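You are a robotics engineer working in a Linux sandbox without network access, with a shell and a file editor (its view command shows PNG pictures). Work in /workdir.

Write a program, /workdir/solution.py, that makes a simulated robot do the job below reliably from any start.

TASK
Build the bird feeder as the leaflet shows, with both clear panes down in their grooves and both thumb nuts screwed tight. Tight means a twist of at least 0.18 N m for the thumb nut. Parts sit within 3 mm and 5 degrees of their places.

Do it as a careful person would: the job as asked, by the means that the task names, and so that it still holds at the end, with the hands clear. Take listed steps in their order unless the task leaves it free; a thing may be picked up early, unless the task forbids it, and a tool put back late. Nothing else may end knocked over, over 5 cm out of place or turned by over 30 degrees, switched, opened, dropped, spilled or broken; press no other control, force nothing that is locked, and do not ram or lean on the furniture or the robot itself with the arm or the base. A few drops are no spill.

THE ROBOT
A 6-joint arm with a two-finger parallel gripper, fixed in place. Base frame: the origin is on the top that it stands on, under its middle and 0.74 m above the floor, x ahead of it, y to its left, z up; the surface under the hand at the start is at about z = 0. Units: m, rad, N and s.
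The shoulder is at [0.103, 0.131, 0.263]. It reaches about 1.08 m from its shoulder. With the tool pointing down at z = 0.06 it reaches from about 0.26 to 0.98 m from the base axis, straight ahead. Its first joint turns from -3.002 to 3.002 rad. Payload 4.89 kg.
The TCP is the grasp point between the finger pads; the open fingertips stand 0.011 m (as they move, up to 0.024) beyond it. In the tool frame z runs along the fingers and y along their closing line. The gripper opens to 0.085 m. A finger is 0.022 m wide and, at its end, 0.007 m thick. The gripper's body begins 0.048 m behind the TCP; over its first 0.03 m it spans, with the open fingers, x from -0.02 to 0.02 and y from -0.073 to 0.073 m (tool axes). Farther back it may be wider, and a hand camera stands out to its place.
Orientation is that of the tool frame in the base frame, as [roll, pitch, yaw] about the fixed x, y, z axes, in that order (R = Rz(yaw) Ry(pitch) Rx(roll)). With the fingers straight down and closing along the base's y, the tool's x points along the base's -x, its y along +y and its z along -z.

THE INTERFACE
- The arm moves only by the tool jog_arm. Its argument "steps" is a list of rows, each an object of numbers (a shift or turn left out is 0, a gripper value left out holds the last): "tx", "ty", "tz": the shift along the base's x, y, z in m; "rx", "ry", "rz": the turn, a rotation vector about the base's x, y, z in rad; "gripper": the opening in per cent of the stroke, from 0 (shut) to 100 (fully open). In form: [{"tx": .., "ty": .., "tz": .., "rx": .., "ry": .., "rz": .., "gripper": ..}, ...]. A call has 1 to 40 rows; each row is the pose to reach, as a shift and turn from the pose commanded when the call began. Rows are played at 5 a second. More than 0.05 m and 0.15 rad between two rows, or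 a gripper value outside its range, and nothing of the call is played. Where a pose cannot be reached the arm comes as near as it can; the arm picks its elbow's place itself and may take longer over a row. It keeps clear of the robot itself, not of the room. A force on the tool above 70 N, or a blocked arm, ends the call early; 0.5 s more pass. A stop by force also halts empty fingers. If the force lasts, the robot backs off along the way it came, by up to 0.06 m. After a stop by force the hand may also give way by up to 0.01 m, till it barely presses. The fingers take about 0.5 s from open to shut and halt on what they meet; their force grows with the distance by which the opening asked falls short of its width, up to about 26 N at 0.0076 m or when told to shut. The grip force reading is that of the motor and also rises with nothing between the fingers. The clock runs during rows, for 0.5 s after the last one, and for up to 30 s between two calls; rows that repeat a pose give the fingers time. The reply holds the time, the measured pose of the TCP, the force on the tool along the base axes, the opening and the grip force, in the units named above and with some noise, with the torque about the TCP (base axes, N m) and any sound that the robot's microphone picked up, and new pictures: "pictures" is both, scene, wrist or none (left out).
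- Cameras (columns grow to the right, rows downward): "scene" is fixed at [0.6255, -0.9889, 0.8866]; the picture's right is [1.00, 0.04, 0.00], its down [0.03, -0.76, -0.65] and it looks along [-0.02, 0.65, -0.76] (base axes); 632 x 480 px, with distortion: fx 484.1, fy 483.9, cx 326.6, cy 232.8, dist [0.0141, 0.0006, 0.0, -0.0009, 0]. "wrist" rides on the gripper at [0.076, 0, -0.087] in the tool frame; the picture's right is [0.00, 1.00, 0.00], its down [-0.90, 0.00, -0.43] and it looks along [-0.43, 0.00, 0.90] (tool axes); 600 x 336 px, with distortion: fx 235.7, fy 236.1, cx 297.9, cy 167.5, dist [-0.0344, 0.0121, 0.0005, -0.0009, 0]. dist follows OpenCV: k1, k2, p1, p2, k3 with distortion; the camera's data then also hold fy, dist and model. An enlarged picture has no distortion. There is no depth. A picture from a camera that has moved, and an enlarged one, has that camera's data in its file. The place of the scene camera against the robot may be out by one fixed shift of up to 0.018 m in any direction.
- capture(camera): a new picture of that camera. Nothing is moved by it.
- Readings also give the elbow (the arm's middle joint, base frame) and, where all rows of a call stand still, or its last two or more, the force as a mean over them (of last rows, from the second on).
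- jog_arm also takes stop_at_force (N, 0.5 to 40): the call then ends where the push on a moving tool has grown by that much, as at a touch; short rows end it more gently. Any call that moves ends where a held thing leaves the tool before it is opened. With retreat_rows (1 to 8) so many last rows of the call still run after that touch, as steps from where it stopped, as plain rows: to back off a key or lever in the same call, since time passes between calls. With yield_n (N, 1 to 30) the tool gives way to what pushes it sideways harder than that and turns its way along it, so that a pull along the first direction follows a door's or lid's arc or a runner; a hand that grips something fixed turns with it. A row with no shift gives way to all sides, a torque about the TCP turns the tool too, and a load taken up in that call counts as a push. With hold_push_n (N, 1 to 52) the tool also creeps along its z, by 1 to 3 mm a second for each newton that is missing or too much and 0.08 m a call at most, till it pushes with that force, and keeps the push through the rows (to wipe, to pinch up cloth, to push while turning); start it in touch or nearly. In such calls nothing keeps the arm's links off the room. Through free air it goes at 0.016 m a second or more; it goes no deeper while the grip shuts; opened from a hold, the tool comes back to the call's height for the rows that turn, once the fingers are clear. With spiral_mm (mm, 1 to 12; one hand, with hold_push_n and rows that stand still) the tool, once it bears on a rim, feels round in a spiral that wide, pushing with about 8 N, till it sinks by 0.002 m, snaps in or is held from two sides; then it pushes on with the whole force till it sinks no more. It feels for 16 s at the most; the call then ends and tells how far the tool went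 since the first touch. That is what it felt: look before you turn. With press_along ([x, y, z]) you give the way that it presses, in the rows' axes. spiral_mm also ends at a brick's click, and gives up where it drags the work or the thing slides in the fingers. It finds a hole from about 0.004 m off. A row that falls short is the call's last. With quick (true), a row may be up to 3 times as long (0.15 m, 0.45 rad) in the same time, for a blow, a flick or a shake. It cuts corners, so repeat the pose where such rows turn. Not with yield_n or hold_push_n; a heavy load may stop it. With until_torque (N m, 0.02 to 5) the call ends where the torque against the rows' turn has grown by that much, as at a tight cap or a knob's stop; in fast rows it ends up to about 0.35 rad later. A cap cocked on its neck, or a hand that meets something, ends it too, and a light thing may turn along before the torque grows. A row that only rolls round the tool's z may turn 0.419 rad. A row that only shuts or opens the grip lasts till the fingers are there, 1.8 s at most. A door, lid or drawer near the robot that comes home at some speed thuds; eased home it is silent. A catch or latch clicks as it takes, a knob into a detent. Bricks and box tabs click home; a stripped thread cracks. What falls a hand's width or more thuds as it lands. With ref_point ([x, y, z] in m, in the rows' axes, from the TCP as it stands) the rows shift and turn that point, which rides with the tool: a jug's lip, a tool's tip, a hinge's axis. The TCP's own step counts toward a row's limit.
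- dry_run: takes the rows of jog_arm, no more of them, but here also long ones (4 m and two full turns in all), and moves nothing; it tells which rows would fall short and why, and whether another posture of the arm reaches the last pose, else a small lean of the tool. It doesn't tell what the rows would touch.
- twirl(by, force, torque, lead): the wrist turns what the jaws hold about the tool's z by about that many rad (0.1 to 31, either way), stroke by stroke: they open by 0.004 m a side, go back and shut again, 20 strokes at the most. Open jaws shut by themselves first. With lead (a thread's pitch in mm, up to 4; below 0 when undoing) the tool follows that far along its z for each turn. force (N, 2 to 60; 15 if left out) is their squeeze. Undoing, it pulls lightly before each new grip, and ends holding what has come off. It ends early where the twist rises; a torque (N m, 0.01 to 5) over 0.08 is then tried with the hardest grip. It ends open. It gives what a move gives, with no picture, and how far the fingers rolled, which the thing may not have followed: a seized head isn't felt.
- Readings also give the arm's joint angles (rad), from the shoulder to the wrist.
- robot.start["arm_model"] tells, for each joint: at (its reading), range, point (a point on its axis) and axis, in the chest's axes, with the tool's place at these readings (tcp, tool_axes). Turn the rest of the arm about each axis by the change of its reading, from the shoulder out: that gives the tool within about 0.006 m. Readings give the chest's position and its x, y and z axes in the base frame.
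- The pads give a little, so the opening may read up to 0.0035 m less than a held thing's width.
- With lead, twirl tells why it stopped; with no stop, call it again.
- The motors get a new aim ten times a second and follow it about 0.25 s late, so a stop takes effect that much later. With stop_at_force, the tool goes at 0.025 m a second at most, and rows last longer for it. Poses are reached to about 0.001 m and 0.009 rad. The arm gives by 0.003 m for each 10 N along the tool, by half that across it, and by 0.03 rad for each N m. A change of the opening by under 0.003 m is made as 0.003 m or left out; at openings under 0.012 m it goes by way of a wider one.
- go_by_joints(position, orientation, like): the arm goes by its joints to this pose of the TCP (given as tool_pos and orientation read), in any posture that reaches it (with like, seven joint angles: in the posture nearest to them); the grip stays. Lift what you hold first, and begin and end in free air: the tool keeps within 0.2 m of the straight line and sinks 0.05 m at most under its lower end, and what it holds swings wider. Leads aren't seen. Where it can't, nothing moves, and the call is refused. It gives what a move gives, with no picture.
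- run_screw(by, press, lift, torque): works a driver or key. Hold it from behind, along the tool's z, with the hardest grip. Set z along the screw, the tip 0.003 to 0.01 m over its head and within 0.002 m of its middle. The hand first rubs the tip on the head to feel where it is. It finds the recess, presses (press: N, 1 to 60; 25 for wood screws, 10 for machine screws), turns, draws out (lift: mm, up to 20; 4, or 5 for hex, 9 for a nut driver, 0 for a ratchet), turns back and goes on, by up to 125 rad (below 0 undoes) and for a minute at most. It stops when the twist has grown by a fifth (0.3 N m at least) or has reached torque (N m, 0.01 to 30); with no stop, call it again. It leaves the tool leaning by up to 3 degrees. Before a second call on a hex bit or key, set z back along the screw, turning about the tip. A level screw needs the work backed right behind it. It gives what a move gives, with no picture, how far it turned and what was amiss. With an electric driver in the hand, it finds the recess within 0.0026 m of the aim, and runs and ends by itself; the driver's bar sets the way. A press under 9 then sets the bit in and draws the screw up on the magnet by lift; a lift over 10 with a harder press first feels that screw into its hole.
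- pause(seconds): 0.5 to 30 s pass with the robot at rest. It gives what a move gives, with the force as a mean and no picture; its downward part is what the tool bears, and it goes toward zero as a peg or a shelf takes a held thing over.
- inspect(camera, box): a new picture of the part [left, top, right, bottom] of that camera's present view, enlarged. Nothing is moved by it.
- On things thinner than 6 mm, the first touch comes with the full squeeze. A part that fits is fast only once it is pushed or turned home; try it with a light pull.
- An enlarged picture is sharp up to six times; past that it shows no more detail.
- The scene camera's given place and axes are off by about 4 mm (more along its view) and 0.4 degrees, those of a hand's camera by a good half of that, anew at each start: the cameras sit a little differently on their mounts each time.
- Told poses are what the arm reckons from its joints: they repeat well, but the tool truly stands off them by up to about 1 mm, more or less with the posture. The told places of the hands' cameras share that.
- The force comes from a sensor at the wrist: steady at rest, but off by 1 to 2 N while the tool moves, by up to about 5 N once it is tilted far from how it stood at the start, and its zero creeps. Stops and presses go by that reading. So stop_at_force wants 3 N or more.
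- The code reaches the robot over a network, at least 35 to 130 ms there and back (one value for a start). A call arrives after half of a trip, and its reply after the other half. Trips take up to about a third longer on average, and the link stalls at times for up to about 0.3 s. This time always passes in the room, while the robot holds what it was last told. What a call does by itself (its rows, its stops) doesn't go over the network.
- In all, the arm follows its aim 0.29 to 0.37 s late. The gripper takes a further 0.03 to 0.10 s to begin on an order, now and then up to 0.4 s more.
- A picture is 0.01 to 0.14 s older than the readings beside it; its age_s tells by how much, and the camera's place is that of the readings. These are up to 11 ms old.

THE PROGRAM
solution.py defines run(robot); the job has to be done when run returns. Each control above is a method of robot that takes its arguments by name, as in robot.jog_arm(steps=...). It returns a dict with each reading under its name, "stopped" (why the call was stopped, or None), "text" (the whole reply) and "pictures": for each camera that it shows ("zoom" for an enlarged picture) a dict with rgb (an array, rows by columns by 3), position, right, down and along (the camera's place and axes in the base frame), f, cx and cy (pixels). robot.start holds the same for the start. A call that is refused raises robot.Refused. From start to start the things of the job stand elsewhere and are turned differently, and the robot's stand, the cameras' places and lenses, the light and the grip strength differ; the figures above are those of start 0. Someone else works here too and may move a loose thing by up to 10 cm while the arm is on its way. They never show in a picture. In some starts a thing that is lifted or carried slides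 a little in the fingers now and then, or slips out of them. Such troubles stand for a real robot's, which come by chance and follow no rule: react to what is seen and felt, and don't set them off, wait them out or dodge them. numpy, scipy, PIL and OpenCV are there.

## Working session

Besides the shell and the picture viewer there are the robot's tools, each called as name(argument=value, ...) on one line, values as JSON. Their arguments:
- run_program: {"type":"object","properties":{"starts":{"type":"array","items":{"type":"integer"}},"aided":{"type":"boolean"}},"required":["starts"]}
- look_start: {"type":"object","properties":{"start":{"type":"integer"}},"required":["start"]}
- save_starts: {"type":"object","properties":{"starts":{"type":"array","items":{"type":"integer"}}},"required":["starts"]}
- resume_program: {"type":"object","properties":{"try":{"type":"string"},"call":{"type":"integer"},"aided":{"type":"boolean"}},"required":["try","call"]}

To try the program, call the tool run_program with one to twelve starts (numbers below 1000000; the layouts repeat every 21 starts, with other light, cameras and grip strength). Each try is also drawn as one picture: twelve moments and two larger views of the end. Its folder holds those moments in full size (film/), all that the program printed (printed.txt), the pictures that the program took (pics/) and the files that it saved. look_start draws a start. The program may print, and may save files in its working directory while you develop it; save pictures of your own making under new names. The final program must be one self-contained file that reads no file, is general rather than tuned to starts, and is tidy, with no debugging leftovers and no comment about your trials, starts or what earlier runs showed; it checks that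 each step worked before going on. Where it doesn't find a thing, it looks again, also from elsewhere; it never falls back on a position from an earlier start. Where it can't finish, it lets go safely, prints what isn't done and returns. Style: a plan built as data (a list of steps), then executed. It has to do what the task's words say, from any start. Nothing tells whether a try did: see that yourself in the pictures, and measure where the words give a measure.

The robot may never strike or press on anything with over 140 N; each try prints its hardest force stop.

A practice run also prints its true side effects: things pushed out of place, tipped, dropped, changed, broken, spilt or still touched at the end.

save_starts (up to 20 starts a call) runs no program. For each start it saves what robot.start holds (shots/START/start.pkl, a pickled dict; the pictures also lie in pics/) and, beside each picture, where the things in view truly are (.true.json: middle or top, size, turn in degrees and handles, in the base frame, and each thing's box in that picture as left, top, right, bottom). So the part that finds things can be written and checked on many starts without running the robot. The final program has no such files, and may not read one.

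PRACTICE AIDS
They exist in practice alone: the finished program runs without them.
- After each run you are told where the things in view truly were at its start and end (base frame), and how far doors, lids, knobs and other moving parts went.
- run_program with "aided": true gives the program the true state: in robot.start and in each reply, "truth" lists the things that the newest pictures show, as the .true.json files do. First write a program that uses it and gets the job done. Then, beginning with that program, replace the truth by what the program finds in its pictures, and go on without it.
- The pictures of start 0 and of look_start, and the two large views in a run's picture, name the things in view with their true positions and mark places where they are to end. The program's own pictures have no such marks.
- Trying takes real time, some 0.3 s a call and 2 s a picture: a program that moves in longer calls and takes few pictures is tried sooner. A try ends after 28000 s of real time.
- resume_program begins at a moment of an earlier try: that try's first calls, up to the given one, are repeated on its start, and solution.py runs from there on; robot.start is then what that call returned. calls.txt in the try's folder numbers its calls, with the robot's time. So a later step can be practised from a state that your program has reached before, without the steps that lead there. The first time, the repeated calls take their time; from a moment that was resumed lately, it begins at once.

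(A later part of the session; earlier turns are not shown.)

```bash
cd /workdir; cat src/40_body.py src/45_arm.py src/60_routes.py
```

```text
# ---------------------------------------------------------------- the robot's body

STROKE = 85 * MM
PIVOT = np.array([0.06, 0.0, 0.263])            # where the first two joint axes cross
UPPER_ARM, FOREARM, SIDESTEP, WRIST, HAND = 0.425, 0.392, 0.134, 0.1, 0.242
PEDESTAL = Kind("robot's stand", Shape().cylinder((0, 0), 128, 0, 20).box((-135, 152), (-222, 137), (68, 102))
                .cylinder((60, 0), 80, 102, 330))


def tip_of(gap):
    """How far the fingertips stand beyond the TCP at an opening."""
    return math.sqrt((57 * MM) ** 2 - (gap / 2 - 5.9 * MM) ** 2) - 32.4 * MM


def fingertips(gap):
    """Points on the ends of the fingers, a little back from the faces of the pads."""
    return np.array([(x * MM, k * (gap / 2 + y * MM), tip_of(gap)) for x in (-11, 0, 11) for y in (2, 7.5)
                     for k in (1, -1)])


@cache
def hand_shape(gap_mm):
    """The gripper with its camera in the tool frame. The first five solids are those that the camera sees."""
    half, tip = gap_mm / 2, tip_of(gap_mm * MM) / MM
    s = Shape()
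    for k in (1, -1):
        finger = [(half, tip - 38), (half + 12.5, tip - 38), (half + 12.5, tip - 19), (half + 7.5, tip), (half, tip)]
        links = [(12, -85), (66 + half / 6, -85), (66 + half / 6, -60), (half + 34, tip - 46), (half + 14, tip - 34),
                 (half + 2, tip - 38)]
        for corners, width in ((finger, 11), (links, 19.5)):
            s.prism([(k * y, z) for y, z in corners][::k], -width, width, ALONG_X)
    s.prism([(-38, -84), (38, -84), (38, -68), (19, -48), (-19, -48), (-38, -68)], -20, 20, ALONG_X)
    s.box((-54, -30), (-18, 18), (-120, -84)).cylinder((0, 0), 38, -200, -84)
    s.prism([(73, -116), (96, -105), (85, -83), (62, -94)], -14, 14, ALONG_Y)
    return s.prism([(37, -127), (68, -112), (68, -103), (37, -117)], -6, 6, ALONG_Y)


@cache
def link_shape(length_mm, radius_mm):
    return Shape().cylinder((0, 0), radius_mm, -radius_mm, length_mm + radius_mm)


class Posture:
    """How the arm stands with the tool at T. It is false where the arm can't stand so."""

    def __init__(self, T):
        self.T, self.wrist = T, T[:3, 3] - HAND * T[:3, 2]
        radius = max(math.hypot(*(self.wrist - PIVOT)[:2]), SIDESTEP)
        self.swing = math.atan2(*(self.wrist - PIVOT)[1::-1]) - math.asin(SIDESTEP / radius)
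        self.ahead, self.side = heading(self.swing), heading(self.swing + math.pi / 2)
        self.link = unit((T[:3, 2] @ self.ahead) * UP - T[2, 2] * self.ahead)
        self.knuckle = self.wrist - WRIST * self.link - SIDESTEP * self.side
        out = self.knuckle - PIVOT
        self.bend = math.acos(min(max((out @ out - UPPER_ARM ** 2 - FOREARM ** 2) / (2 * UPPER_ARM * FOREARM), -1), 1))
        self.rise = math.atan2(out[2], out @ self.ahead)
        self.rise += math.atan2(FOREARM * math.sin(self.bend), UPPER_ARM + FOREARM * math.cos(self.bend))
        self.roll = math.atan2(T[:3, 1] @ self.link, -T[:3, 0] @ self.link)
        steepest = np.interp(self.swing / DEG, (20, 35, 70, 95), (150, 105, 105, 96)) * DEG
        self.spare = min(radius - min(max(0.645 - self.wrist[2], 0.21), 0.295), 0.4 * (steepest - self.rise),
                         math.hypot(*(T[:3, 3] - PIVOT)[:2]) - 0.125)

    def __bool__(self):
        return bool(self.spare > 0 and 0.15 < self.bend < 2.8 and abs(self.roll) < 3.02 and abs(self.swing) < 2.9)

    def strain(self):
        """Grows toward the ends of the arm's range."""
        return (12 * max(0.5 - self.bend, 0) + 0.2 * abs(self.roll) + 4 * max(abs(self.roll) - 2.7, 0)
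                + 60 * max(0.02 - self.spare, 0))

    def links(self):
        """Ends and radius of each link."""
        elbow = PIVOT + UPPER_ARM * (self.ahead * math.cos(self.rise) + UP * math.sin(self.rise))
        aside, down = SIDESTEP * self.side, self.T[:3, 2]
        return ((PIVOT + aside, elbow + aside, 0.062), (elbow + aside, elbow, 0.065), (elbow, self.knuckle, 0.05),
                (self.knuckle, self.knuckle + aside, 0.05),
                (self.knuckle + aside - 0.02 * self.link, self.wrist, 0.048),
                (self.wrist - 0.02 * down, self.wrist + 0.06 * down, 0.048))

    def balls(self):
        """Centres and radii that cover the links."""
        balls = np.vstack([np.linspace([*a, size], [*b, size], int(math.dist(a, b) / 0.04) + 2)
                           for a, b, size in self.links()])
        return balls[:, :3], balls[:, 3]

    def solids(self):
        found = []
        for a, b, size in self.links():
            across = unit(np.cross(b - a, (0.6, 0.3, 0.1)))
            T = pose(a, np.column_stack([across, np.cross(unit(b - a), across), unit(b - a)]))
            found.append(link_shape(round(math.dist(a, b) / MM), size / MM + 8).solids_at(T))
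        return np.concatenate(found)


# ---------------------------------------------------------------- moving and looking

class Arm:
    """Drives the robot and keeps its latest readings."""

    def __init__(self, robot):
        self.robot = robot
        pictures = self.note(robot.start)["pictures"]
        self.mounts = {"wrist": Mount(inverse(self.T) @ told_place(pictures["wrist"])),
                       "scene": Mount(told_place(pictures["scene"]))}
        self.overview = self.view("scene", pictures["scene"])

    def call(self, control, **arguments):
        try:
            return getattr(self.robot, control)(**arguments)
        except self.robot.Refused as refusal:
            raise Trouble(f"{control} was refused: {refusal}") from refusal

    def note(self, reply, aim=None):
        """Takes in a reply. Rows count from the commanded pose, which is tracked through the readings."""
        self.T = pose(reply["tool_pos"], Rotation.from_euler("xyz", reply["orientation"]).as_matrix())
        self.gap, self.stopped = reply["finger_gap"], reply["stopped"]
        self.force, self.torque = np.array(reply["contact_force"]), np.array(reply["wrist_torque"])
        distance, angle = (0, 0) if aim is None else apart(aim, self.T)
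        short, load = distance > 6 * MM or angle > 3 * DEG, np.linalg.norm(self.force)
        if aim is None or self.stopped or short and (load < 7 or "out of reach" in reply["text"]):
            self.aim, self.moves = self.T, 1
        elif apart(aim, self.aim)[0] > 3 * MM and load < 4:
            self.moves += 1
            self.aim = between(aim, self.T, max(1 / self.moves, 0.12))
        else:
            self.aim = aim
        self.stopped = self.stopped or short and "it fell short of its aim"
        return reply

    def rows(self, poses, opening=None):
        names = ("tx", "ty", "tz", "rx", "ry", "rz")
        grip = {} if opening is None else {"gripper": float(np.clip(100 * opening / STROKE, 0, 100))}
        rows, last = [], np.zeros(3)
        for T in poses:
            turn = rotvec(T[:3, :3] @ self.aim[:3, :3].T)
            last = min((turn, turn - 2 * math.pi * unit(turn)), key=lambda way: math.dist(way, last))
            rows.append({**dict(zip(names, map(float, (*T[:3, 3] - self.aim[:3, 3], *last)))), **grip})
        return rows

    def reaches(self, poses):
        """Whether the robot itself finds the poses in reach."""
        return not self.call("dry_run", steps=self.rows(thinned(poses, 40))).get("would fall short")

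    def move(self, *poses, opening=None, step=0.045, **options):
        """Goes through the poses in straight pieces. Returns whether it got there unstopped."""
        path = [T for A, B in zip((self.aim,) + poses, poses) for T in straight(A, B, step)]
        path.append(path[-1])
        while path:
            count = next((i for i, T in enumerate(path) if i == 38 or apart(self.aim, T)[1] > 2.8), len(path))
            part, path = path[:count], path[count:]
            self.note(self.call("jog_arm", steps=self.rows(part, opening), **options), part[-1])
            if self.stopped:
                return False
            path = path and straight(self.aim, path[0]) + path[1:]
        return True

    def grip(self, opening):
        self.note(self.call("jog_arm", steps=self.rows([self.aim] * 2, opening)), self.aim)

    def press(self, push, poses, **options):
        """Keeps up a downward push while going through the poses."""
        self.note(self.call("jog_arm", steps=self.rows(poses), hold_push_n=push, press_along=[0.0, 0.0, -1.0],
                            **options))

    def view(self, camera, picture):
        screens = hand_shape(round(self.gap / MM)).solids_at(self.T)
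        if camera == "wrist":
            return View(picture, self.mounts[camera], self.T, screens[:5])
        return View(picture, self.mounts[camera], np.eye(4), np.concatenate([screens, Posture(self.T).solids()]))

    def look(self, camera="wrist"):
        return self.view(camera, self.call("capture", camera=camera)["pictures"][camera])

    def look_closer(self, points, wide=None):
        """An enlarged view of these points: in the present wide wrist view, or else by the scene camera."""
        camera, wide = ("wrist", wide) if wide else ("scene", self.overview)
        pixels = np.clip(wide.project(points)[0], 0, wide.size)
        half = wide.size / 2 * np.clip((np.ptp(pixels, axis=0) / wide.size).max() * 1.15, 1 / 6, 0.9)
        middle = np.clip((pixels.min(0) + pixels.max(0)) / 2, half, wide.size - half)
        box = [int(v) for v in (*(middle - half), *(middle + half))]
        return self.view(camera, self.call("inspect", camera=camera, box=box)["pictures"]["zoom"])

    def look_twice(self, points):
        """A wide wrist view and an enlarged one of the points."""
        wide = self.look()
        return [wide, self.look_closer(points, wide)]


# ---------------------------------------------------------------- ways for the hand

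HOVER = 27 * MM             # the least room under a carried part, which may slide down in the fingers


def within_reach(T):
    """T, drawn in or pushed out just so far that the arm can stand there."""
    out = unit((T[:3, 3] - PIVOT) * [1, 1, 0])
    out *= 1 if Posture(T).spare <= 0 else -1
    return next((U for U in (shifted(T, out * far) for far in np.arange(0, 0.25, 0.005)) if Posture(U)), T)


def sweep(A, B, step, bulge, timing):
    """Poses round the robot from A to B, with the last joint turning the way that is open to it.

    The way bows aside by `bulge`; the hand turns between the two shares of it that `timing` gives.
    """
    ends, leans = [], []
    for T in (A, B):
        stance, out = Posture(T), T[:3, 3] - PIVOT
        about = stance.swing - stance.roll
        facing = about + wrap(math.atan2(-T[0, 1], T[1, 1]) - about)
        ends.append(np.array([math.atan2(out[1], out[0]), math.hypot(*out[:2]), facing]))
        leans.append(pose(turn=rot(-UP * facing) @ T[:3, :3]))
    change, aside = ends[1] - ends[0], unit(np.cross(UP, B[:3, 3] - A[:3, 3]))
    length = math.hypot(change[0] * max(ends[0][1], ends[1][1]), change[1], math.pi * bulge)
    turning = max(abs(change[2]), apart(*leans)[1]) / (timing[1] - timing[0])
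    for share in np.linspace(0, 1, int(max(length / step, turning / 0.12)) + 2):
        (angle, radius, _), turned = ends[0] + change * share, np.interp(share, timing, (0, 1))
        place = PIVOT * [1, 1, 0] + heading(angle) * radius + aside * bulge * math.sin(math.pi * share)
        yield flat(*place, ends[0][2] + change[2] * turned) @ between(*leans, turned)


def routes(bench, A, B, gap, part=None, inhand=None, lowest=0.0):
    """Clear ways from A to B. A part is carried as low as may be, and over the table."""
    without, step = ((part,), 15 * MM) if part else ((), 35 * MM)
    relief = Relief(bench.but(without), 16 * MM if part else 28 * MM)
    load = apply(inhand, part.kind.shape.skin) if part else np.zeros((0, 3))
    body = np.vstack([hand_shape(round(gap / MM)).skin, load])
    slide = apply(A, load)[:, 2].max() - apply(A, fingertips(gap))[:, 2].min() if part else 0.0
    clearance = np.clip(slide + 6 * MM, HOVER, 40 * MM)

    def profile(bulge, timing, lowest):
        poses = list(sweep(A, B, step, bulge, timing))
        for _ in range(3):
            need = np.array([max(T[2, 3] + relief.sunk(apply(T, body)) + clearance, lowest) for T in poses])
            need[[0, -1]] = np.maximum(need[[0, -1]], (A[2, 3], B[2, 3]))
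            along = np.cumsum([math.dist(T[:2, 3], U[:2, 3]) for T, U in zip(poses[:1] + poses, poses)])
            heights = np.max(need - 1.5 * abs(along - along[:, None]), 1)
            poses = [within_reach(at_height(T, height)) for T, height in zip(poses, heights)]
        return [A, *poses, B]

    def cost(path):
        risks = [apply(T, load)[:, 2].min() + 0.04 + 2 * max(0.04 - bench.inland(apply(T, load).mean(0)), 0)
                 for T in path]
        return sum((a + b) * (apart(T, U)[0] + 0.03 * apart(T, U)[1])
                   for a, b, T, U in zip(risks, risks[1:], path, path[1:]))

    def clear(path):
        poses = [T for U, V in zip(path, path[1:]) for T in straight(U, V, 0.03)]
        rolls = [Posture(T).roll for T in [A] + poses]
        tight = min(bench.hand_room(T, gap, without) for T in (A, B))
        return abs(np.diff(rolls)).max() < 1 and all(bench.hand_room(T, gap, without) > min(1 * MM, tight - 1 * MM)
                                                     and Posture(T) for T in poses)

    if part:
        styles = [(bulge, timing) for bulge in (0, 0.06, -0.06, 0.12, -0.12) for timing in ((0, 1), (0.35, 0.9))]
        yield from filter(clear, sorted((profile(*style, lowest) for style in styles), key=cost)[:5])
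    for height, bulge in ((0, 0), (0, 0.08), (0, -0.08), (0.26, 0), (0.33, 0)):
        yield from filter(clear, [profile(bulge, (0, 1), max(lowest, height))])
```

```bash
cd /workdir; cat src/70_survey.py
```

```text
# ---------------------------------------------------------------- getting to know the table

KIT = ((ROOF, 1), (STAND, 1), (PEG_BLOCK, 1), (PERCH_RACK, 1), (DISH, 2), (ROLL, 2), (WEDGE, 1), (NUT, 2), (WASHER, 2))
# Where the hand looks from, in the feeder floor's frame: x, y, the way it faces, and whether the floor is enlarged.
LOOKOUTS = ((0, -0.09, 90, True), (-0.2, -0.2, 90, False), (0.22, -0.2, 90, False), (-0.07, 0, 0, True),
            (0.2, 0.03, -90, False), (0, 0.06, -90, True), (-0.24, 0, -90, False))
MORE_LOOKOUTS = ((0.3, -0.15, 0), (0.3, 0.1, -30), (0, -0.22, -45), (-0.25, -0.15, -135), (-0.25, 0.12, 135))
HIGH, ALOFT = 0.3, 0.21
FIXED = np.zeros(6)
LYING_FLAT = leeway(10, 10, 0.1, 0.02, 0.02, 3)
AS_SEEN = leeway(3, 3, 0.5, 0.1, 0.1, 2)
IN_HOLDER = leeway(4, 1, 0.3, 1.5, 0.8, 1)


class Scout:
    """Gets the hand about, and keeps the bench true to what the cameras show."""

    def __init__(self, robot):
        self.arm, self.bench = Arm(robot), Bench()
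        self.hold = 0.0         # the opening at which the fingers shut on what they hold
        self.tried = []         # where the hand has been in vain, and the drags that have been made

    @property
    def floor(self):
        return self.bench.all(FLOOR)[0]

    @property
    def held(self):
        return next(iter(self.bench.load(self.arm)), None)

    def untried(self, T):
        return all(distance > 10 * MM or angle > 25 * DEG for distance, angle in (apart(T, U) for U in self.tried))

    def mind_grip(self):
        """Notices when the part has left the fingers, and takes it off the bench until it is found again."""
        part, arm = self.held, self.arm
        if part and (abs(arm.gap - self.hold) > min(4.5 * MM, self.hold / 2) or "left the tool" in (arm.stopped or "")):
            self.bench.lose(part)
            arm.grip(max(arm.gap, self.hold) + 9 * MM)
            raise Trouble(f"the {part.kind.name} left the fingers")

    def touch(self, *poses, **how):
        """Moves, and returns whether the hand got there unstopped."""
        arrived = self.arm.move(*poses, **how)
        self.mind_grip()
        return arrived

    def go(self, *poses, **how):
        if not self.touch(*poses, **how):
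            raise Trouble(f"the arm stopped: {self.arm.stopped}")

    def route(self, goal, opening=0.0, lowest=ALOFT):
        part, gap = self.held, max(self.arm.gap, opening)
        found = routes(self.bench, self.arm.aim, goal, gap, *((part, part.local) if part else (None, None, lowest)))
        return next(filter(self.arm.reaches, found), None)

    def travel(self, goal, opening=None, path=None):
        """Takes the hand to the goal, and back from what it meets. The empty hand comes down gently."""
        path = path or self.route(goal, opening or 0.0)
        if not path:
            raise Trouble("no clear way for the arm")
        wary = not self.held and path[-1][2, 3] < min(ALOFT, path[-2][2, 3] - 2 * MM)
        arrived = self.touch(*path[1:len(path) - int(wary)], opening=opening, step=17 * MM if self.held else 45 * MM)
        if not arrived or wary and not self.touch(path[-1], step=5 * MM, stop_at_force=10):
            why, passed = self.arm.stopped, max(1, np.argmin([apart(T, self.arm.T)[0] for T in path]))
            self.tried.append(goal)
            self.touch(*path[:passed][:-4:-1], step=17 * MM)
            raise Trouble(f"the arm didn't get through: {why}")

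    def stand(self, poses, lowest=ALOFT):
        """Brings the open hand to the first of the poses that it can get to."""
        for T in filter(self.untried, map(within_reach, poses)):
            path = self.bench.hand_room(T, STROKE) > 20 * MM and self.route(T, STROKE, lowest)
            if path:
                self.travel(T, STROKE, path)
                return True
        return False

    def look_from(self, position, facing):
        """A wrist view from about that place, or None if the hand can't get there."""
        if self.stand((hand(position, facing + turn * DEG) for turn in (0, 20, -20, 45, -45)), HIGH):
            return self.arm.look()
        return None

    def look_at(self, place, radius, lean=0.0, sides=(0, 120, -120)):
        """Wide and enlarged views of what is round a place, from several sides."""
        views, camera = [], self.arm.mounts["wrist"].told
        for side in sides:
            facings = math.atan2(*(place - PIVOT)[1::-1]) + (side + np.array([0, 25, -25, 45, -45])) * DEG
            poses = [shifted(H, place - apply(H @ camera, (0, 0, distance)))
                     for distance in (0.33, 0.42) for H in (hand((0, 0, 0), facing, lean) for facing in facings)]
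            if self.stand(sorted(poses, key=lambda T: not Posture(T))):
                views += self.arm.look_twice(place + np.array([heading(k * math.pi / 4) for k in range(8)]) * radius)
        return views

    # The first look round

    def find_floor(self):
        """The feeder floor's rough pose, its x pointing away from the robot."""
        here = Posture(self.arm.T).swing
        for swing in (None, 0.7, -0.5, 0, 1.4, -1.2):
            if swing is not None:
                self.look_from(PIVOT * [1, 1, 0] + heading(here + swing) * 0.5 + UP * HIGH, here + swing + 0.3)
            for camera in ("scene", "wrist"):
                view = self.arm.look(camera)
                fits = search(FLOOR.shape, 2, [view], PEDESTAL.shape.solids, view.on_level(view.size / 2, 0)[0], 0.6)
                if fits and fits[0].match > 0.45 and fits[0].colour > 0.8:
                    T = fits[0].T
                    return T if T[:3, 0] @ (T[:3, 3] - PIVOT) > 0 else T @ flat(yaw=math.pi)
        raise Trouble("the feeder floor is nowhere to be seen")

    def settle_wrist_camera(self, F, views, close):
        """Fits the wrist camera's seat so that the feeder floor shows in one place from all sides. Returns that."""
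        mount, yaws = self.arm.mounts["wrist"], yaw_of(F) + np.arange(-2, 3) * DEG
        mount.twist = np.zeros(6)
        shown = [match_near(FLOOR.shape, yaws, [view], NO_SOLIDS, F[:3, 3], 16 * MM).T - F for view in close]
        effects = np.vstack([np.hstack([np.eye(2), -view.told[:2, :3]]) for view in close])
        shifts = np.linalg.lstsq(effects, np.concatenate([T[:2, 3] for T in shown]), rcond=0.05)[0]
        F, mount.twist[:3] = shifted(F, (*shifts[:2], 0)), shifts[2:]
        for reach in (6 * MM, 4 * MM, 2 * MM):
            F = levelled(fit(FLOOR.shape, F, views + close, LYING_FLAT, reach, mount=mount,
                             play=leeway(3, 3, 3, 0.3, 0.3, 0.3)).T)
        return F

    def look_round(self, F):
        """Looks over the table from all sides of the feeder floor. Returns the views, or None if they disagree."""
        views, close = [], []
        for x, y, facing, enlarge in LOOKOUTS:
            view = self.look_from(apply(F, (x, y, HIGH)), yaw_of(F) + facing * DEG)
            if view and enlarge:
                if not close:
                    fits = search(FLOOR.shape, 2, [view], NO_SOLIDS, F[:3, 3], 0.15)
                    F = FLOOR.nearest(fits[0].T, F) if fits else F
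                close.append(self.arm.look_closer(apply(F, FLOOR.shape.skin), view))
            views += [view] if view else []
        F = self.settle_wrist_camera(F, views, close) if close else F
        if len(close) < 2 or min(fit(FLOOR.shape, F, [view], AS_SEEN / 10, 1 * MM).match for view in close) < 0.6:
            return None
        self.bench.add(FLOOR, F)
        return views

    def find_leaflet(self, views, overviews):
        """The leaflet stands along a long side of the feeder floor. The overviews tell its columns apart."""
        F, shape, others, fits = self.floor.T, LEAFLET.shape, self.bench.solids(), []
        for side, x in product((0, math.pi), (0, 0.16, -0.16)):
            near = match_near(shape, yaw_of(F) + side + np.arange(-30, 31, 5) * DEG, views, others,
                              apply(F @ flat(yaw=side), (x, 0.19, 0)), 0.11)
            for T in (near.T @ flat(column * 82 * MM) for column in (0, 1, -1)):
                far = fit(shape, T, overviews, AS_SEEN, 6 * MM, others)
                score = 0.2 * near.match + (far.match if far.count > 200 else near.match)
                fits += [Fit(T, score, far.count)] * self.bench.vacant(shape, T)
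        best = max(fits, key=lambda found: found.match, default=None)
        if best and best.match > 0.42:
            self.bench.add(LEAFLET, best.T)

    def take_stock(self, views):
        """Adds what the views show of the kit, and returns whether that is all of it."""
        for kind, count in KIT:
            if len(self.bench.all(kind)) < count:
                shape, others = filled(kind), self.bench.solids()
                for found in search(shape, kind.turns, views, others, self.floor.place, 0.68, 3 + 3 * count):
                    wanted = len(self.bench.all(kind)) < count and self.bench.vacant(shape, found.T)
                    if wanted and sure(found) and found.count > 0.6 * len(shape.edges):
                        self.bench.add(kind, found.T)
        return all(len(self.bench.all(kind)) == count for kind, count in KIT)

    def look_farther(self):
        F = self.floor.T
        views = [self.look_from(apply(F, (x, y, HIGH)), yaw_of(F) + facing * DEG) for x, y, facing in MORE_LOOKOUTS]
        return [view for view in views if view]

    def settle_scene_camera(self, views):
        """Fits the scene camera's seat on all that the wrist camera has found, from the likeliest few starts."""
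        mount, whole, seats = self.arm.mounts["scene"], Shape(), []
        for thing in self.bench.things[1:]:
            whole.add(thing.kind.shape, thing.T)
        mount.twist, shifts = np.zeros(6), square(30 * MM, 3 * MM)
        edges = likeness(FLOOR.shape, self.floor.T, views, self.bench.solids([self.floor]),
                         -shifts.reshape(-1, 3) @ mount.told[:3, :3].T)[0].reshape(shifts.shape[:2])
        peaks = edges == ndimage.maximum_filter(edges, 3)
        for shift in shifts[peaks][np.argsort(-edges[peaks])[:2]]:
            mount.twist = np.concatenate([shift, np.zeros(3)])
            for reach in (10 * MM, 5 * MM):
                found = fit(whole, np.eye(4), views, FIXED, reach, PEDESTAL.shape.solids, mount=mount,
                            play=leeway(10, 10, 10, 0.5, 0.5, 0.5))
            seats.append((found.match, mount.twist))
        mount.twist = max(seats, key=lambda seat: seat[0])[1]

    def survey(self):
        self.go(within_reach(at_height(self.arm.aim, max(HIGH, self.arm.aim[2, 3]))))
        views = next(filter(None, (self.look_round(self.find_floor()) for _ in range(3))), None)
        if not views:
            raise Trouble("the views of the feeder floor don't agree")
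        overviews = [self.arm.overview, self.arm.look("scene"), self.arm.look_closer(self.floor.skin)]
        self.settle_scene_camera(overviews)
        self.find_leaflet(views, overviews[:2])
        if not self.take_stock(views) or not self.bench.all(LEAFLET):
            views += self.look_farther()
            if not self.bench.all(LEAFLET):
                self.find_leaflet(views, [self.arm.look("scene")])
            self.take_stock(views)
        self.bench.chart_table()
        self.settle_scene_camera(overviews)

    # Keeping track

    def refit(self, thing, views):
        """Fits the feeder floor or a holder anew, and returns its pose as it shows from here."""
        shape, others = thing.kind.shape, self.bench.solids([thing])
        found = fit(shape, thing.T, views, AS_SEEN, 4 * MM, others)
        if found.count > 60 and found.match < 0.6:
            things, whole = self.bench.group(thing)
            near = match_near(whole, yaw_of(thing.T) + np.arange(-10, 11, 2) * DEG, views[:1],
                              self.bench.solids(things), thing.T[:3, 3], 28 * MM)
            before = thing.T
            thing.put(near.T)
            again = fit(shape, near.T, views, AS_SEEN, 3 * MM, self.bench.solids([thing]))
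            found = again if again.match > found.match + 0.15 and again.count > 60 else found
            thing.put(before)
        thing.put(levelled(found.T))
        return found.T

    def overlook(self, points, thing, T):
        """A list of the scene camera's enlarged view of the points, trued on a thing that shows at T."""
        view = self.arm.look_closer(points)
        view.mount = copy.copy(view.mount)
        things, shape = self.bench.group(thing)
        found = fit(shape, T, [view], FIXED, 3 * MM, self.bench.solids(things), mount=view.mount,
                    play=leeway(0, 0, 0, 0.1, 0.1, 0.02))
        return [view] if found.match > 0.4 else []

    def strayed(self, views):
        """A thing that could be in the way and that the views no longer show in its place, or None."""
        for thing in self.bench.things[1:]:
            if not thing.carrier and thing.kind is not LEAFLET and thing.skin[:, 2].max() > 20 * MM:
                things, shape = self.bench.group(thing)
                others, paint = self.bench.solids(things), apply(thing.T, shape.paint[shape.colour])
                clear = [view for view in views if view.sees(paint, others).mean() > 0.7]
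                if clear and likeness(shape, thing.T, clear, others, slack=3 * MM).sum() < 0.8:
                    return thing
        return None

    def sight(self, part):
        """Refits a part and its holder from here. Returns what turned out to be gone from its place, or None."""
        views, holder, T = self.arm.look_twice(part.skin), part.carrier, part.T
        shape, others = part.kind.shape, self.bench.solids([part])
        if holder:
            things, whole = self.bench.group(holder)
            found = max((match_near(whole, [yaw_of(holder.T)], views[:1], self.bench.solids(things), holder.T[:3, 3],
                                    radius) for radius in (0, 12 * MM)), key=lambda found: found.score)
            if not sure(found):
                return holder
            holder.put(found.T)
            foot = flat(*part.place[:2], part.skin[:, 2].min(), yaw_of(holder.T))
            found = fit(shape, part.T, views, IN_HOLDER, 4 * MM, self.bench.solids([part]), foot)
        else:
            offsets = square(12 * MM, 2 * MM).reshape(-1, 3)
            shift = offsets[likeness(shape, T, views, others, offsets).sum(0).argmax()]
            starts = [shifted(T, shift + heading(k * math.pi / 2) * 3 * MM) for k in range(4)] + [T, shifted(T, shift)]
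            starts += [starts[-1] @ NUT.over] * (part.kind is NUT)
            found = max((fit(shape, U, views, AS_SEEN, 4 * MM, others, pose(apply(U, shape.middle))) for U in starts),
                        key=lambda found: found.match)
            found.colour = likeness(shape, found.T, views, others)[1, 0]
        if not (found.match > 0.35 if holder else sure(found)):
            return part
        part.put(found.T, holder)
        return self.strayed([views[0], self.arm.look("scene")])

    def find_holder(self, thing):
        """Searches for a holder, or the feeder floor, that is no longer where it was."""
        things, shape = self.bench.group(thing)
        place, views = thing.T[:3, 3], []
        for side, radius in ((0, 0.14), (100, 0.14), (-100, 0.3), (180, 0.7)):
            views += self.look_at(place + UP * 0.06, 0.2, sides=(side,))
            for found in search(shape, thing.kind.turns, views[::2], self.bench.solids(things), place, radius):
                if sure(found) and self.bench.vacant(shape, found.T, things):
                    thing.put(found.T)
                    return
        raise Trouble(f"the {thing.kind.name} is nowhere to be seen")

    def nests(self, part):
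        """For each place that would guide the part, the poses in which it might stick there."""
        kind, slots = part.kind, [holder.T @ T for holder, T in self.bench.vacancies(part)]
        places = [(T, 20 * MM) for T in slots]
        places += [(T @ flat(x * MM) @ rest, 2 * MM) for T in slots for rest in kind.rests[1:kind.propped]
                   for x in (-16, -8, 0, 8, 16)]
        places += [(self.floor.T @ step.seat, step.travel + step.thread * MM) for step in PLAN if step.kind is kind
                   and not any(step.holds(other, self.floor) for other in self.bench.all(kind))]
        yaws = np.arange(0, 360, 4) * DEG if kind is GABLE else [0.0]
        return [np.array([shifted(T @ flat(yaw=yaw), UP * z) for yaw in yaws for z in np.arange(0, travel, 2 * MM)])
                for T, travel in places]

    def make_out(self, part, views, centre, radius):
        """The best fit of a part that lies anyhow around the centre."""
        tumble, others, shape = Tumble(part.kind, views, self.bench.things), self.bench.solids(), part.kind.shape

        def sunk(T):
            return max(-apply(T, shape.skin)[:, 2].min() - 1.5 * MM, 0.0)

        def best_of(poses):
            poses = [shifted(T, UP * sunk(T)) for T in poses]
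            fits = [fit(shape, T, views, ANYHOW, 4 * MM, others, pose(apply(T, shape.middle))) for T in poses]
            for found in fits:
                found.colour = likeness(shape, found.T, views, others)[1, 0]
                found.match *= not any(twin.shares_place(found.T) for twin in self.bench.all(part.kind))
            return max(fits, key=lambda found: (found.score - 0.05 * sunk(found.T) / MM) * (found.count > 40))

        nested = [poses[tumble.scores(poses, 2 * MM).argmax()] for poses in self.nests(part)]
        best = best_of(nested + tumble.candidates(centre, radius))
        for again in range(4):
            if best.match < 0.78:
                around = apply(best.T, shape.middle) if again % 2 else centre
                best = best_of([best.T] + tumble.candidates(around, 0.05))
        return best_of(best.T @ part.kind.lookalikes)

    def find_part(self, part):
        """Searches for a part that has fallen or has been moved, first near where it was, then all over."""
        self.bench.lose(part)
        kind, centre, views, fits = part.kind, part.place * [1, 1, 0] + UP * 0.02, [], []
        for radius, lean, sides in ((0.14, 0, (0, 120, -120)), (0.3, 30, (180, 60, -60)), (0.7, 0, ())):
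            views += self.look_at(centre, min(radius, 0.2), lean * DEG, sides) if sides else self.look_farther()
            found = self.make_out(part, views + [self.arm.look("scene")], centre, radius)
            place = apply(found.T, kind.shape.middle)
            if found.match > 0.3 and (math.dist(place, centre) > 0.09 or not plain(found)):
                close = self.look_at(place, kind.shape.radius + 0.03, lean * DEG, (30, 150, -90))
                found = self.make_out(part, close, place, 0.05) if close else found
            fits.append(found)
            if plain(found):
                break
        best = max(filter(sure, fits), key=lambda found: found.match, default=None)
        if not best:
            raise Trouble(f"the {kind.name} is nowhere to be seen")
        self.bench.regain(part, best.T)

    def has_moved(self, thing):
        """Searches for a thing anew, and tells whether it really is elsewhere."""
        before = thing.T
        (self.find_part if thing.kind.pinches else self.find_holder)(thing)
        thing.put(thing.kind.nearest(thing.T, before), thing.carrier)
        distance, angle = apart(before, thing.T)
        return distance > 5 * MM or angle > 5 * DEG
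```

```bash
cd /workdir; cat src/80_build.py
```

```text
# ---------------------------------------------------------------- building

IN_HAND = leeway(1.2, 0.5, 2, 0.5, 2, 0.5)
SEATED = leeway(2, 2, 2, 2, 2, 2)


def best_fit(fits, doubt=0.3):
    """The best of the fits. The first one is the likeliest, and those turned away from it are doubted."""
    return max(fits, key=lambda found: found.match + 0.06 * (found is fits[0])
               - doubt * min(apart(found.T, fits[0].T)[1] / (25 * DEG), 1))


class Builder(Scout):
    """Takes the parts and puts them in their places."""

    def __init__(self, robot):
        super().__init__(robot)
        self.parts = {}         # step: the part that has been chosen for it
        self.done = set()       # the steps whose parts are in their places
        self.tight = set()      # the nuts that have been screwed tight

    # Taking a part

    def clear_of(self, part, T, grip, way, margin):
        """The tool at T drawn back along the way until the fingertips are above the part and what stands with it."""
        near = self.bench.group(part.carrier)[0] if part.carrier and part.carrier.kind.holds else [part]
        rise = max(thing.skin[:, 2].max() for thing in near) + margin - apply(T, fingertips(grip.width))[:, 2].min()
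        return shifted(T, way * min(rise / way[2], 0.1))

    def over(self, part, transfer):
        return self.clear_of(part, transfer.take(part), transfer.grip, transfer.pick.way, 15 * MM)

    def lift(self, part, transfer):
        """The way from the grip to where the part can go straight up."""
        take = transfer.take(part)
        if transfer.pick.way is UP:
            return [take]
        return [shifted(T, UP * 3 * MM) for T in (take, self.over(part, transfer))]

    def choose(self, part, step):
        """The easiest transfer of a part to its place or else to where it is better to take, and the way to it."""
        for berth in chain([Berth(self.floor, step.settings, step.travel)], stages(self.bench, part)):
            fresh = filter(lambda transfer: self.untried(self.over(part, transfer)), transfers(self.bench, part, berth))
            for transfer in islice(fresh, 6):
                path, lift = self.route(self.over(part, transfer), transfer.pick.opening), self.lift(part, transfer)
                carry = path and next(routes(self.bench, lift[-1], transfer.hover, transfer.grip.width, part,
                                             inverse(transfer.grip.tool)), None)
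                if carry and self.arm.reaches([*thinned(path, 14), *lift, *thinned(carry, 23),
                                               shifted(transfer.hover, -UP * (berth.travel + HOVER))]):
                    return transfer, path
        return None

    def approach(self, part, path, opening):
        """Brings the hand over a part and returns whether all is still where it was."""
        before = part.T
        try:
            self.travel(path[-1], opening, path)
        except Trouble:
            self.has_moved(self.sight(part) or part)
            raise
        gone = self.sight(part)
        if gone:
            if self.has_moved(gone) or gone is part.carrier and self.has_moved(part):
                return False
            self.travel(path[-1], opening)
        return apart(before, part.T)[0] < 5 * MM

    def pick(self, part, transfer):
        arm, grip, lift = self.arm, transfer.grip, self.lift(part, transfer)
        take, over = transfer.take(part), self.over(part, transfer)
        self.go(over)
        arm.move(take, step=4 * MM, stop_at_force=6)
        trouble = apart(arm.T, take)[0] > 2.5 * MM and f"the fingers met something on their way to the {part.kind.name}"
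        if not trouble:
            arm.grip(0.0)
            if not -min(4.5 * MM, grip.width / 2) < arm.gap - grip.width < 2.5 * MM:
                trouble = f"the fingers shut to {arm.gap / MM:.0f} mm instead of on the {part.kind.name}"
                arm.grip(transfer.pick.opening)
        if trouble:
            self.go(over, step=10 * MM)
            self.bench.lose(part)
            self.tried.append(over)
            raise Trouble(trouble)
        local = inverse(arm.T) @ part.T @ transfer.turn
        aside = apply(local, np.multiply(grip.pinch.point, MM))[1]
        part.put(arm.T @ shifted(local, (0, -aside, 0)), arm)
        self.hold = arm.gap
        if len(lift) > 1:
            self.go(*lift, step=8 * MM)

    def drag(self, part):
        """Slides a part with the fingertips to where it may be easier to take. Returns whether there was a way."""
        arm = self.arm
        for H, shift in islice(drags(self.bench, part, self.untried), 8):
            path = self.route(shifted(H, -H[:3, 2] * 0.07))
            if path and arm.reaches([*thinned(path, 30), H, shifted(H, shift)]):
                self.tried.append(toward(part.place, shift))
                if self.approach(part, path, 0.0):
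                    self.go(shifted(H, UP * 8 * MM), step=10 * MM)
                    lowest = H if hollow(part) else shifted(H, -UP * 22 * MM)
                    bears = not self.touch(lowest, step=1.5 * MM, stop_at_force=4)
                    if bears:
                        self.go(shifted(arm.aim, -UP * 3.5 * MM))
                    if bears or hollow(part):
                        self.touch(shifted(arm.aim, shift), step=4 * MM, stop_at_force=15)
                    part.put(shifted(part.T, (arm.T - H)[:3, 3] * [1, 1, 0]))
                    self.go(shifted(arm.aim, UP * 0.05), step=12 * MM)
                return True
        return False

    # Setting it down

    def measure(self, transfer, touched=False):
        """Fits the berth and the held part in the same views, and returns the tool pose that seats the part."""
        part, arm, berth, shape = self.held, self.arm, transfer.berth, self.held.kind.shape
        target = apply(berth.T @ transfer.seat, shape.skin)
        target[:, 2] = target[:, 2].min() + berth.travel
        points = np.vstack([target, part.skin])
        views = arm.look_twice(points)
        seen = self.refit(berth.carrier, views) if berth.carrier else np.eye(4)
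        views += self.overlook(points, berth.carrier, seen) if berth.carrier else []
        pinch = pose(apply(part.T, np.multiply(transfer.grip.pinch.point, MM)), arm.T[:3, :3])
        others, local, fits = self.bench.solids([part]), inverse(pinch) @ part.T, []
        bite = tip_of(arm.gap) - apply(part.local, shape.skin)[:, 2].min()
        slides = (0, -5 * MM, *np.arange(5 * MM, min(bite + 2 * MM, 32 * MM), 5 * MM))
        for pitches, enough in (((0,), 0.85 + touched), ((4, -4, 9, -9), 0.75), ((15, -15, 22, -22, 30, -30), 0.7),
                                ((38, -38, 46, -46, 54, -54, 62, -62, 70, -70), 0)):
            for pitch, slide in product(pitches, slides):
                T = shifted(pinch @ pose(turn=rot((0, pitch * DEG, 0))) @ local, -UP * slide)
                fits.append(fit(shape, T, views, IN_HAND, 3.5 * MM, others, pinch))
            best = best_fit(fits, 0.22 if touched else 0.32)
            if best.match > enough:
                break
        part.put(best.T, arm)
        goal = part.kind.nearest(seen @ transfer.seat, part.T) @ inverse(part.local)
        if best.match < 0.3 or self.bench.hand_room(goal, arm.gap, (part,)) < -1 * MM:
            raise Trouble(f"the {part.kind.name} sits askew in the fingers")
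        return goal

    def lower(self, goal, travel, push):
        """Lowers the part toward its seat until it bears, slowest where it enters. Returns how far it is short."""
        arm, entry = self.arm, goal[2, 3] + travel
        path, bottom = [arm.aim], goal[2, 3] - (1.5 * MM if travel else 5 * MM)
        for height, step in ((entry + 4 * MM, 4), (entry - 5 * MM, 1.3), (goal[2, 3] + 5 * MM, 5), (bottom, 1.1)):
            if bottom <= height < path[-1][2, 3]:
                path += straight(path[-1], at_height(goal, height), step * MM)
        if not self.touch(*path, stop_at_force=push) and arm.T[2, 3] > goal[2, 3] + 2 * MM:
            # The hand gives way after a stop, so it feels its way down once more.
            self.touch(at_height(goal, max(arm.T[2, 3] - 6 * MM, bottom)), step=0.6 * MM, stop_at_force=push)
        return arm.T[2, 3] - goal[2, 3]

    def dips_in(self, goal, travel):
        """Dips a long part into its guides and tells whether it is free; one end that catches would tip it over."""
        arm, entry = self.arm, goal[2, 3] + travel
        force, torque = arm.force, arm.torque
        free = self.touch(*straight(arm.aim, at_height(goal, entry + 3 * MM), 3 * MM),
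                          *straight(at_height(goal, entry + 3 * MM), at_height(goal, entry - 4.5 * MM), 1 * MM),
                          stop_at_force=5)
        return free and arm.force[2] - force[2] < 2.5 and abs((arm.torque - torque) @ arm.T[:3, 1]) < 0.1

    def feel(self, entering):
        """Works a part loose that bears: round in a spiral at the entry, and with a wriggle farther down."""
        arm, about = self.arm, pose(self.held.place)
        if entering:
            arm.press(12, [arm.aim] * 2, spiral_mm=3)
        else:
            arm.press(10, [about @ flat(yaw=k * DEG) @ inverse(about) @ arm.aim
                           for k in (0, 0.7, 1.4, 2, 1.4, 0.7, 0, -0.7, -1.4, -2, -1.4, -0.7, 0, 0)])
        self.mind_grip()

    def insert(self, transfer):
        """Lowers the held part into its berth, going by sight and then by feel."""
        arm, part, travel, aside = self.arm, self.held, transfer.berth.travel, np.zeros(3)
        long = travel and np.ptp(apply(transfer.seat, part.kind.shape.skin)[:, :2], axis=0).max() > 0.12
        for attempt in range(6):
            goal = shifted(self.measure(transfer), aside)
            self.touch(shifted(goal, UP * (travel + 10 * MM)), step=5 * MM, stop_at_force=8)
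            for push in (6, 10, 14):
                wary = long and attempt < 3 and push == 6
                free = not wary or self.dips_in(goal, travel)
                if free and self.lower(goal, travel, push) < (2 if travel else 8) * MM:
                    return
                before, goal = part.skin, self.measure(transfer, touched=True)
                short, rise = arm.T[2, 3] - goal[2, 3], (part.skin - before)[:, 2]
                if long and np.ptp(rise) > 4 * MM:
                    aside = 0.5 * aside + unit((part.place - before[rise.argmax()]) * [1, 1, 0]) * MM
                    break
                if short < 2 * MM:
                    return
                if short > travel + (-8 if wary else 5) * MM:
                    break
                self.feel(short > travel - 4 * MM)
                if arm.T[2, 3] - goal[2, 3] < 3.5 * MM:
                    return
                goal = at_height(arm.aim, goal[2, 3])
            self.go(at_height(arm.aim, max(goal[2, 3] + travel, arm.aim[2, 3]) + HOVER), step=10 * MM)
        raise Trouble(f"the {part.kind.name} doesn't go into its place")

    def let_go(self, part, transfer):
        arm, holder = self.arm, transfer.berth.carrier
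        part.put(part.T, holder if holder and holder.kind.holds else None)
        arm.grip(transfer.put.opening)
        self.go(self.clear_of(part, arm.aim, transfer.grip, UP, 20 * MM), step=12 * MM)

    def free_hand(self):
        """Sets down what the hand holds, at a free place if it can get to one."""
        part, arm = self.held, self.arm
        grip = Grip(inverse(part.local), Pinch(apply(inverse(part.local), UP * 0.01) / MM, self.hold / MM, 2))
        for berth in stages(self.bench, part):
            seats = np.concatenate([seat @ turns_of(part.kind, seat) for seat in berth.seats])
            put = stance(self.bench, part.kind, grip, berth.T @ seats, (part,))
            transfer = put and Transfer(grip, np.eye(4), put, berth, seats[put.index], put)
            path = put and self.route(transfer.hover)
            if path:
                self.travel(transfer.hover, path=path)
                self.lower(shifted(transfer.hover, -UP * (berth.travel + HOVER)), berth.travel, 6)
                break
        else:
            self.touch(at_height(arm.aim, 0.0), step=5 * MM, stop_at_force=6)
        self.bench.lose(part)
        arm.grip(arm.gap + 12 * MM)

    # Nuts

    def twirl(self, part):
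        """Runs the nut between the fingers down until it is tight."""
        arm = self.arm
        part.put(part.T)
        for twist in TWISTS:
            arm.note(arm.call("twirl", by=25.0, force=30, torque=twist, lead=PITCH))
            if arm.stopped:
                if "torque" in arm.stopped:
                    self.tight.add(part)
                break

    def tighten(self, part):
        """Takes a nut that stands on its rod from straight above, and screws it down."""
        arm, grip = self.arm, min(grips(NUT), key=lambda grip: grip.cost + grip.tool[2, 2])
        frames = pose(part.place - NUT.shape.middle) @ NUT.likes
        best = stance(self.bench, NUT, grip, frames, (part,))
        if not best:
            raise Trouble("the hand can't stand over the thumb nut")
        take = frames[best.index] @ grip.tool
        self.travel(shifted(take, UP * 30 * MM), best.opening)
        arm.move(take, step=4 * MM, stop_at_force=6)
        self.twirl(part)
        self.go(shifted(arm.aim, UP * 35 * MM), step=12 * MM)

    # Checking

    def judge(self, part, step, views, seen):
        """Fits a part at and above its place on the floor that shows at `seen`. Returns that and its rival's match."""
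        shape, others = part.kind.shape, self.bench.solids([part])
        seat = part.kind.nearest(seen @ step.seat, part.T)
        fits = [fit(shape, T, views, SEATED, 3.5 * MM, others, pose(apply(T, shape.middle)))
                for T in (shifted(seat, UP * rise * MM) for rise in (0, 6, 12))]
        best = best_fit(fits)
        best.colour = likeness(shape, best.T, views, others)[1, 0]
        part.put(self.floor.T @ inverse(seen) @ best.T, part.carrier)
        return best, max([found.match for found in fits if apart(found.T, best.T)[0] > 3 * MM], default=0)

    def shows_from_all_sides(self, part, step):
        views = self.look_at(part.place, part.kind.shape.radius + 0.04, 20 * DEG, (60, 180, -60))
        found = self.judge(part, step, views, self.refit(self.floor, views))[0]
        return sure(found) and part.place[2] > apply(self.floor.T @ step.seat, part.kind.shape.middle)[2] - 3 * MM

    def check(self, part, step):
        """Fits a part that has been let go of at its place, and looks from other sides where that leaves a doubt."""
        views = self.arm.look_twice(part.skin)
        seen = self.refit(self.floor, views)
        best, rival = self.judge(part, step, views + self.overlook(part.skin, self.floor, seen), seen)
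        evident = best.match > max(0.7, rival + 0.1) and step.holds(part, self.floor, step.thread * MM)
        if not evident and not self.shows_from_all_sides(part, step):
            self.bench.lose(part)
        else:
            self.review(views)

    def review(self, views):
        """Takes back the steps whose parts no longer show in their places."""
        parts = {step: self.parts[step] for step in PLAN if step in self.done}
        fits = [fit(part.kind.shape, part.T, views, SEATED / 2, 3 * MM, self.bench.solids([part]), pose(part.place))
                for part in parts.values()]
        for (step, part), found in zip(parts.items(), fits):
            if found.count > 60 and found.match < 0.5:
                if not (self.shows_from_all_sides(part, step) and step.holds(part, self.floor)):
                    self.done.remove(step)
                    self.bench.lose(part)

    def audit(self):
        """Looks the feeder over from two sides."""
        views = self.look_at(self.floor.place, 0.16, sides=(70, -110))
        self.refit(self.floor, views)
        self.review(views)

    # The steps

    def bring(self, part, step, transfer, path):
        """Takes a part and puts it in its place, or down where it is better to take."""
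        if self.approach(part, path, transfer.pick.opening):
            arrived = transfer.berth.carrier is self.floor
            part.past = () if arrived else (*part.past, part.T)
            self.pick(part, transfer)
            self.travel(transfer.hover)
            self.insert(transfer)
            if arrived and step.thread and tilt_of(self.arm.T) > 177 * DEG:
                self.twirl(part)
            self.let_go(part, transfer)
            if arrived:
                self.check(part, step)

    def advance(self, step, part):
        """Does the next thing that a part needs on its way to its place."""
        if self.held:
            self.free_hand()
        elif part not in self.bench.things:
            self.find_part(part)
            self.audit()
        elif step.thread and step.holds(part, self.floor, step.thread * MM):
            self.tighten(part)
            self.check(part, step)
        elif choice := self.choose(part, step):
            self.bring(part, step, *choice)
        elif part.carrier or not self.drag(part):
            self.bench.lose(part)
            self.tried.clear()
            raise Trouble(f"no grip reaches the {part.kind.name}")

    def fetch(self, kind):
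        """The nearest part of a kind that no step has yet."""
        if all(part in self.parts.values() for part in self.bench.all(kind)):
            self.take_stock(self.look_at(self.floor.place, 0.3) + self.look_farther())
        free = [part for part in self.bench.all(kind) + self.bench.lost if part.kind is kind
                and part not in self.parts.values()]
        return min(free, key=lambda part: math.dist(part.place, self.floor.place), default=Thing(kind, self.floor.T))

    def do(self, step):
        """Takes a step one move farther, and marks it as done when its part is in place."""
        part = self.parts[step] = self.parts.get(step) or self.fetch(step.kind)
        if not self.seated(step, part):
            self.advance(step, part)
        if self.seated(step, part):
            part.put(part.kind.nearest(self.floor.T @ step.seat, part.T), self.floor)
            self.done.add(step)
            if len(self.done) == len(PLAN):
                self.audit()

    def seated(self, step, part):
        return (part in self.bench.things and not part.carrier and step.holds(part, self.floor)
                and (part in self.tight or not step.thread))

    def build(self):
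        """Works on the first step that isn't done until none is left, or one has used up its tries."""
        self.survey()
        tries = dict.fromkeys(PLAN, 30)
        while step := next((step for step in PLAN if step not in self.done), None):
            if tries[step] <= 0:
                raise Trouble(f"the {step.kind.name} can't be put in its place")
            tries[step] -= 1
            try:
                self.do(step)
            except Trouble as trouble:
                print(f"Trouble with the {step.kind.name}: {trouble}")
                tries[step] -= 1

    def withdraw(self):
        """Leaves the hand empty and well above everything."""
        if self.held:
            self.free_hand()
        self.go(within_reach(at_height(self.arm.aim, max(HIGH, self.arm.aim[2, 3]))), step=20 * MM)


def run(robot):
    builder = Builder(robot)
    for job in (builder.build, builder.withdraw):
        try:
            job()
        except Exception as trouble:    # whatever it is, the hand still lets go safely
            print("Stopped:", trouble)
    left = [step.kind.name for step in PLAN if step not in builder.done]
    print("Not done: " + ", ".join(left) if left else "The bird feeder is built.")
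```

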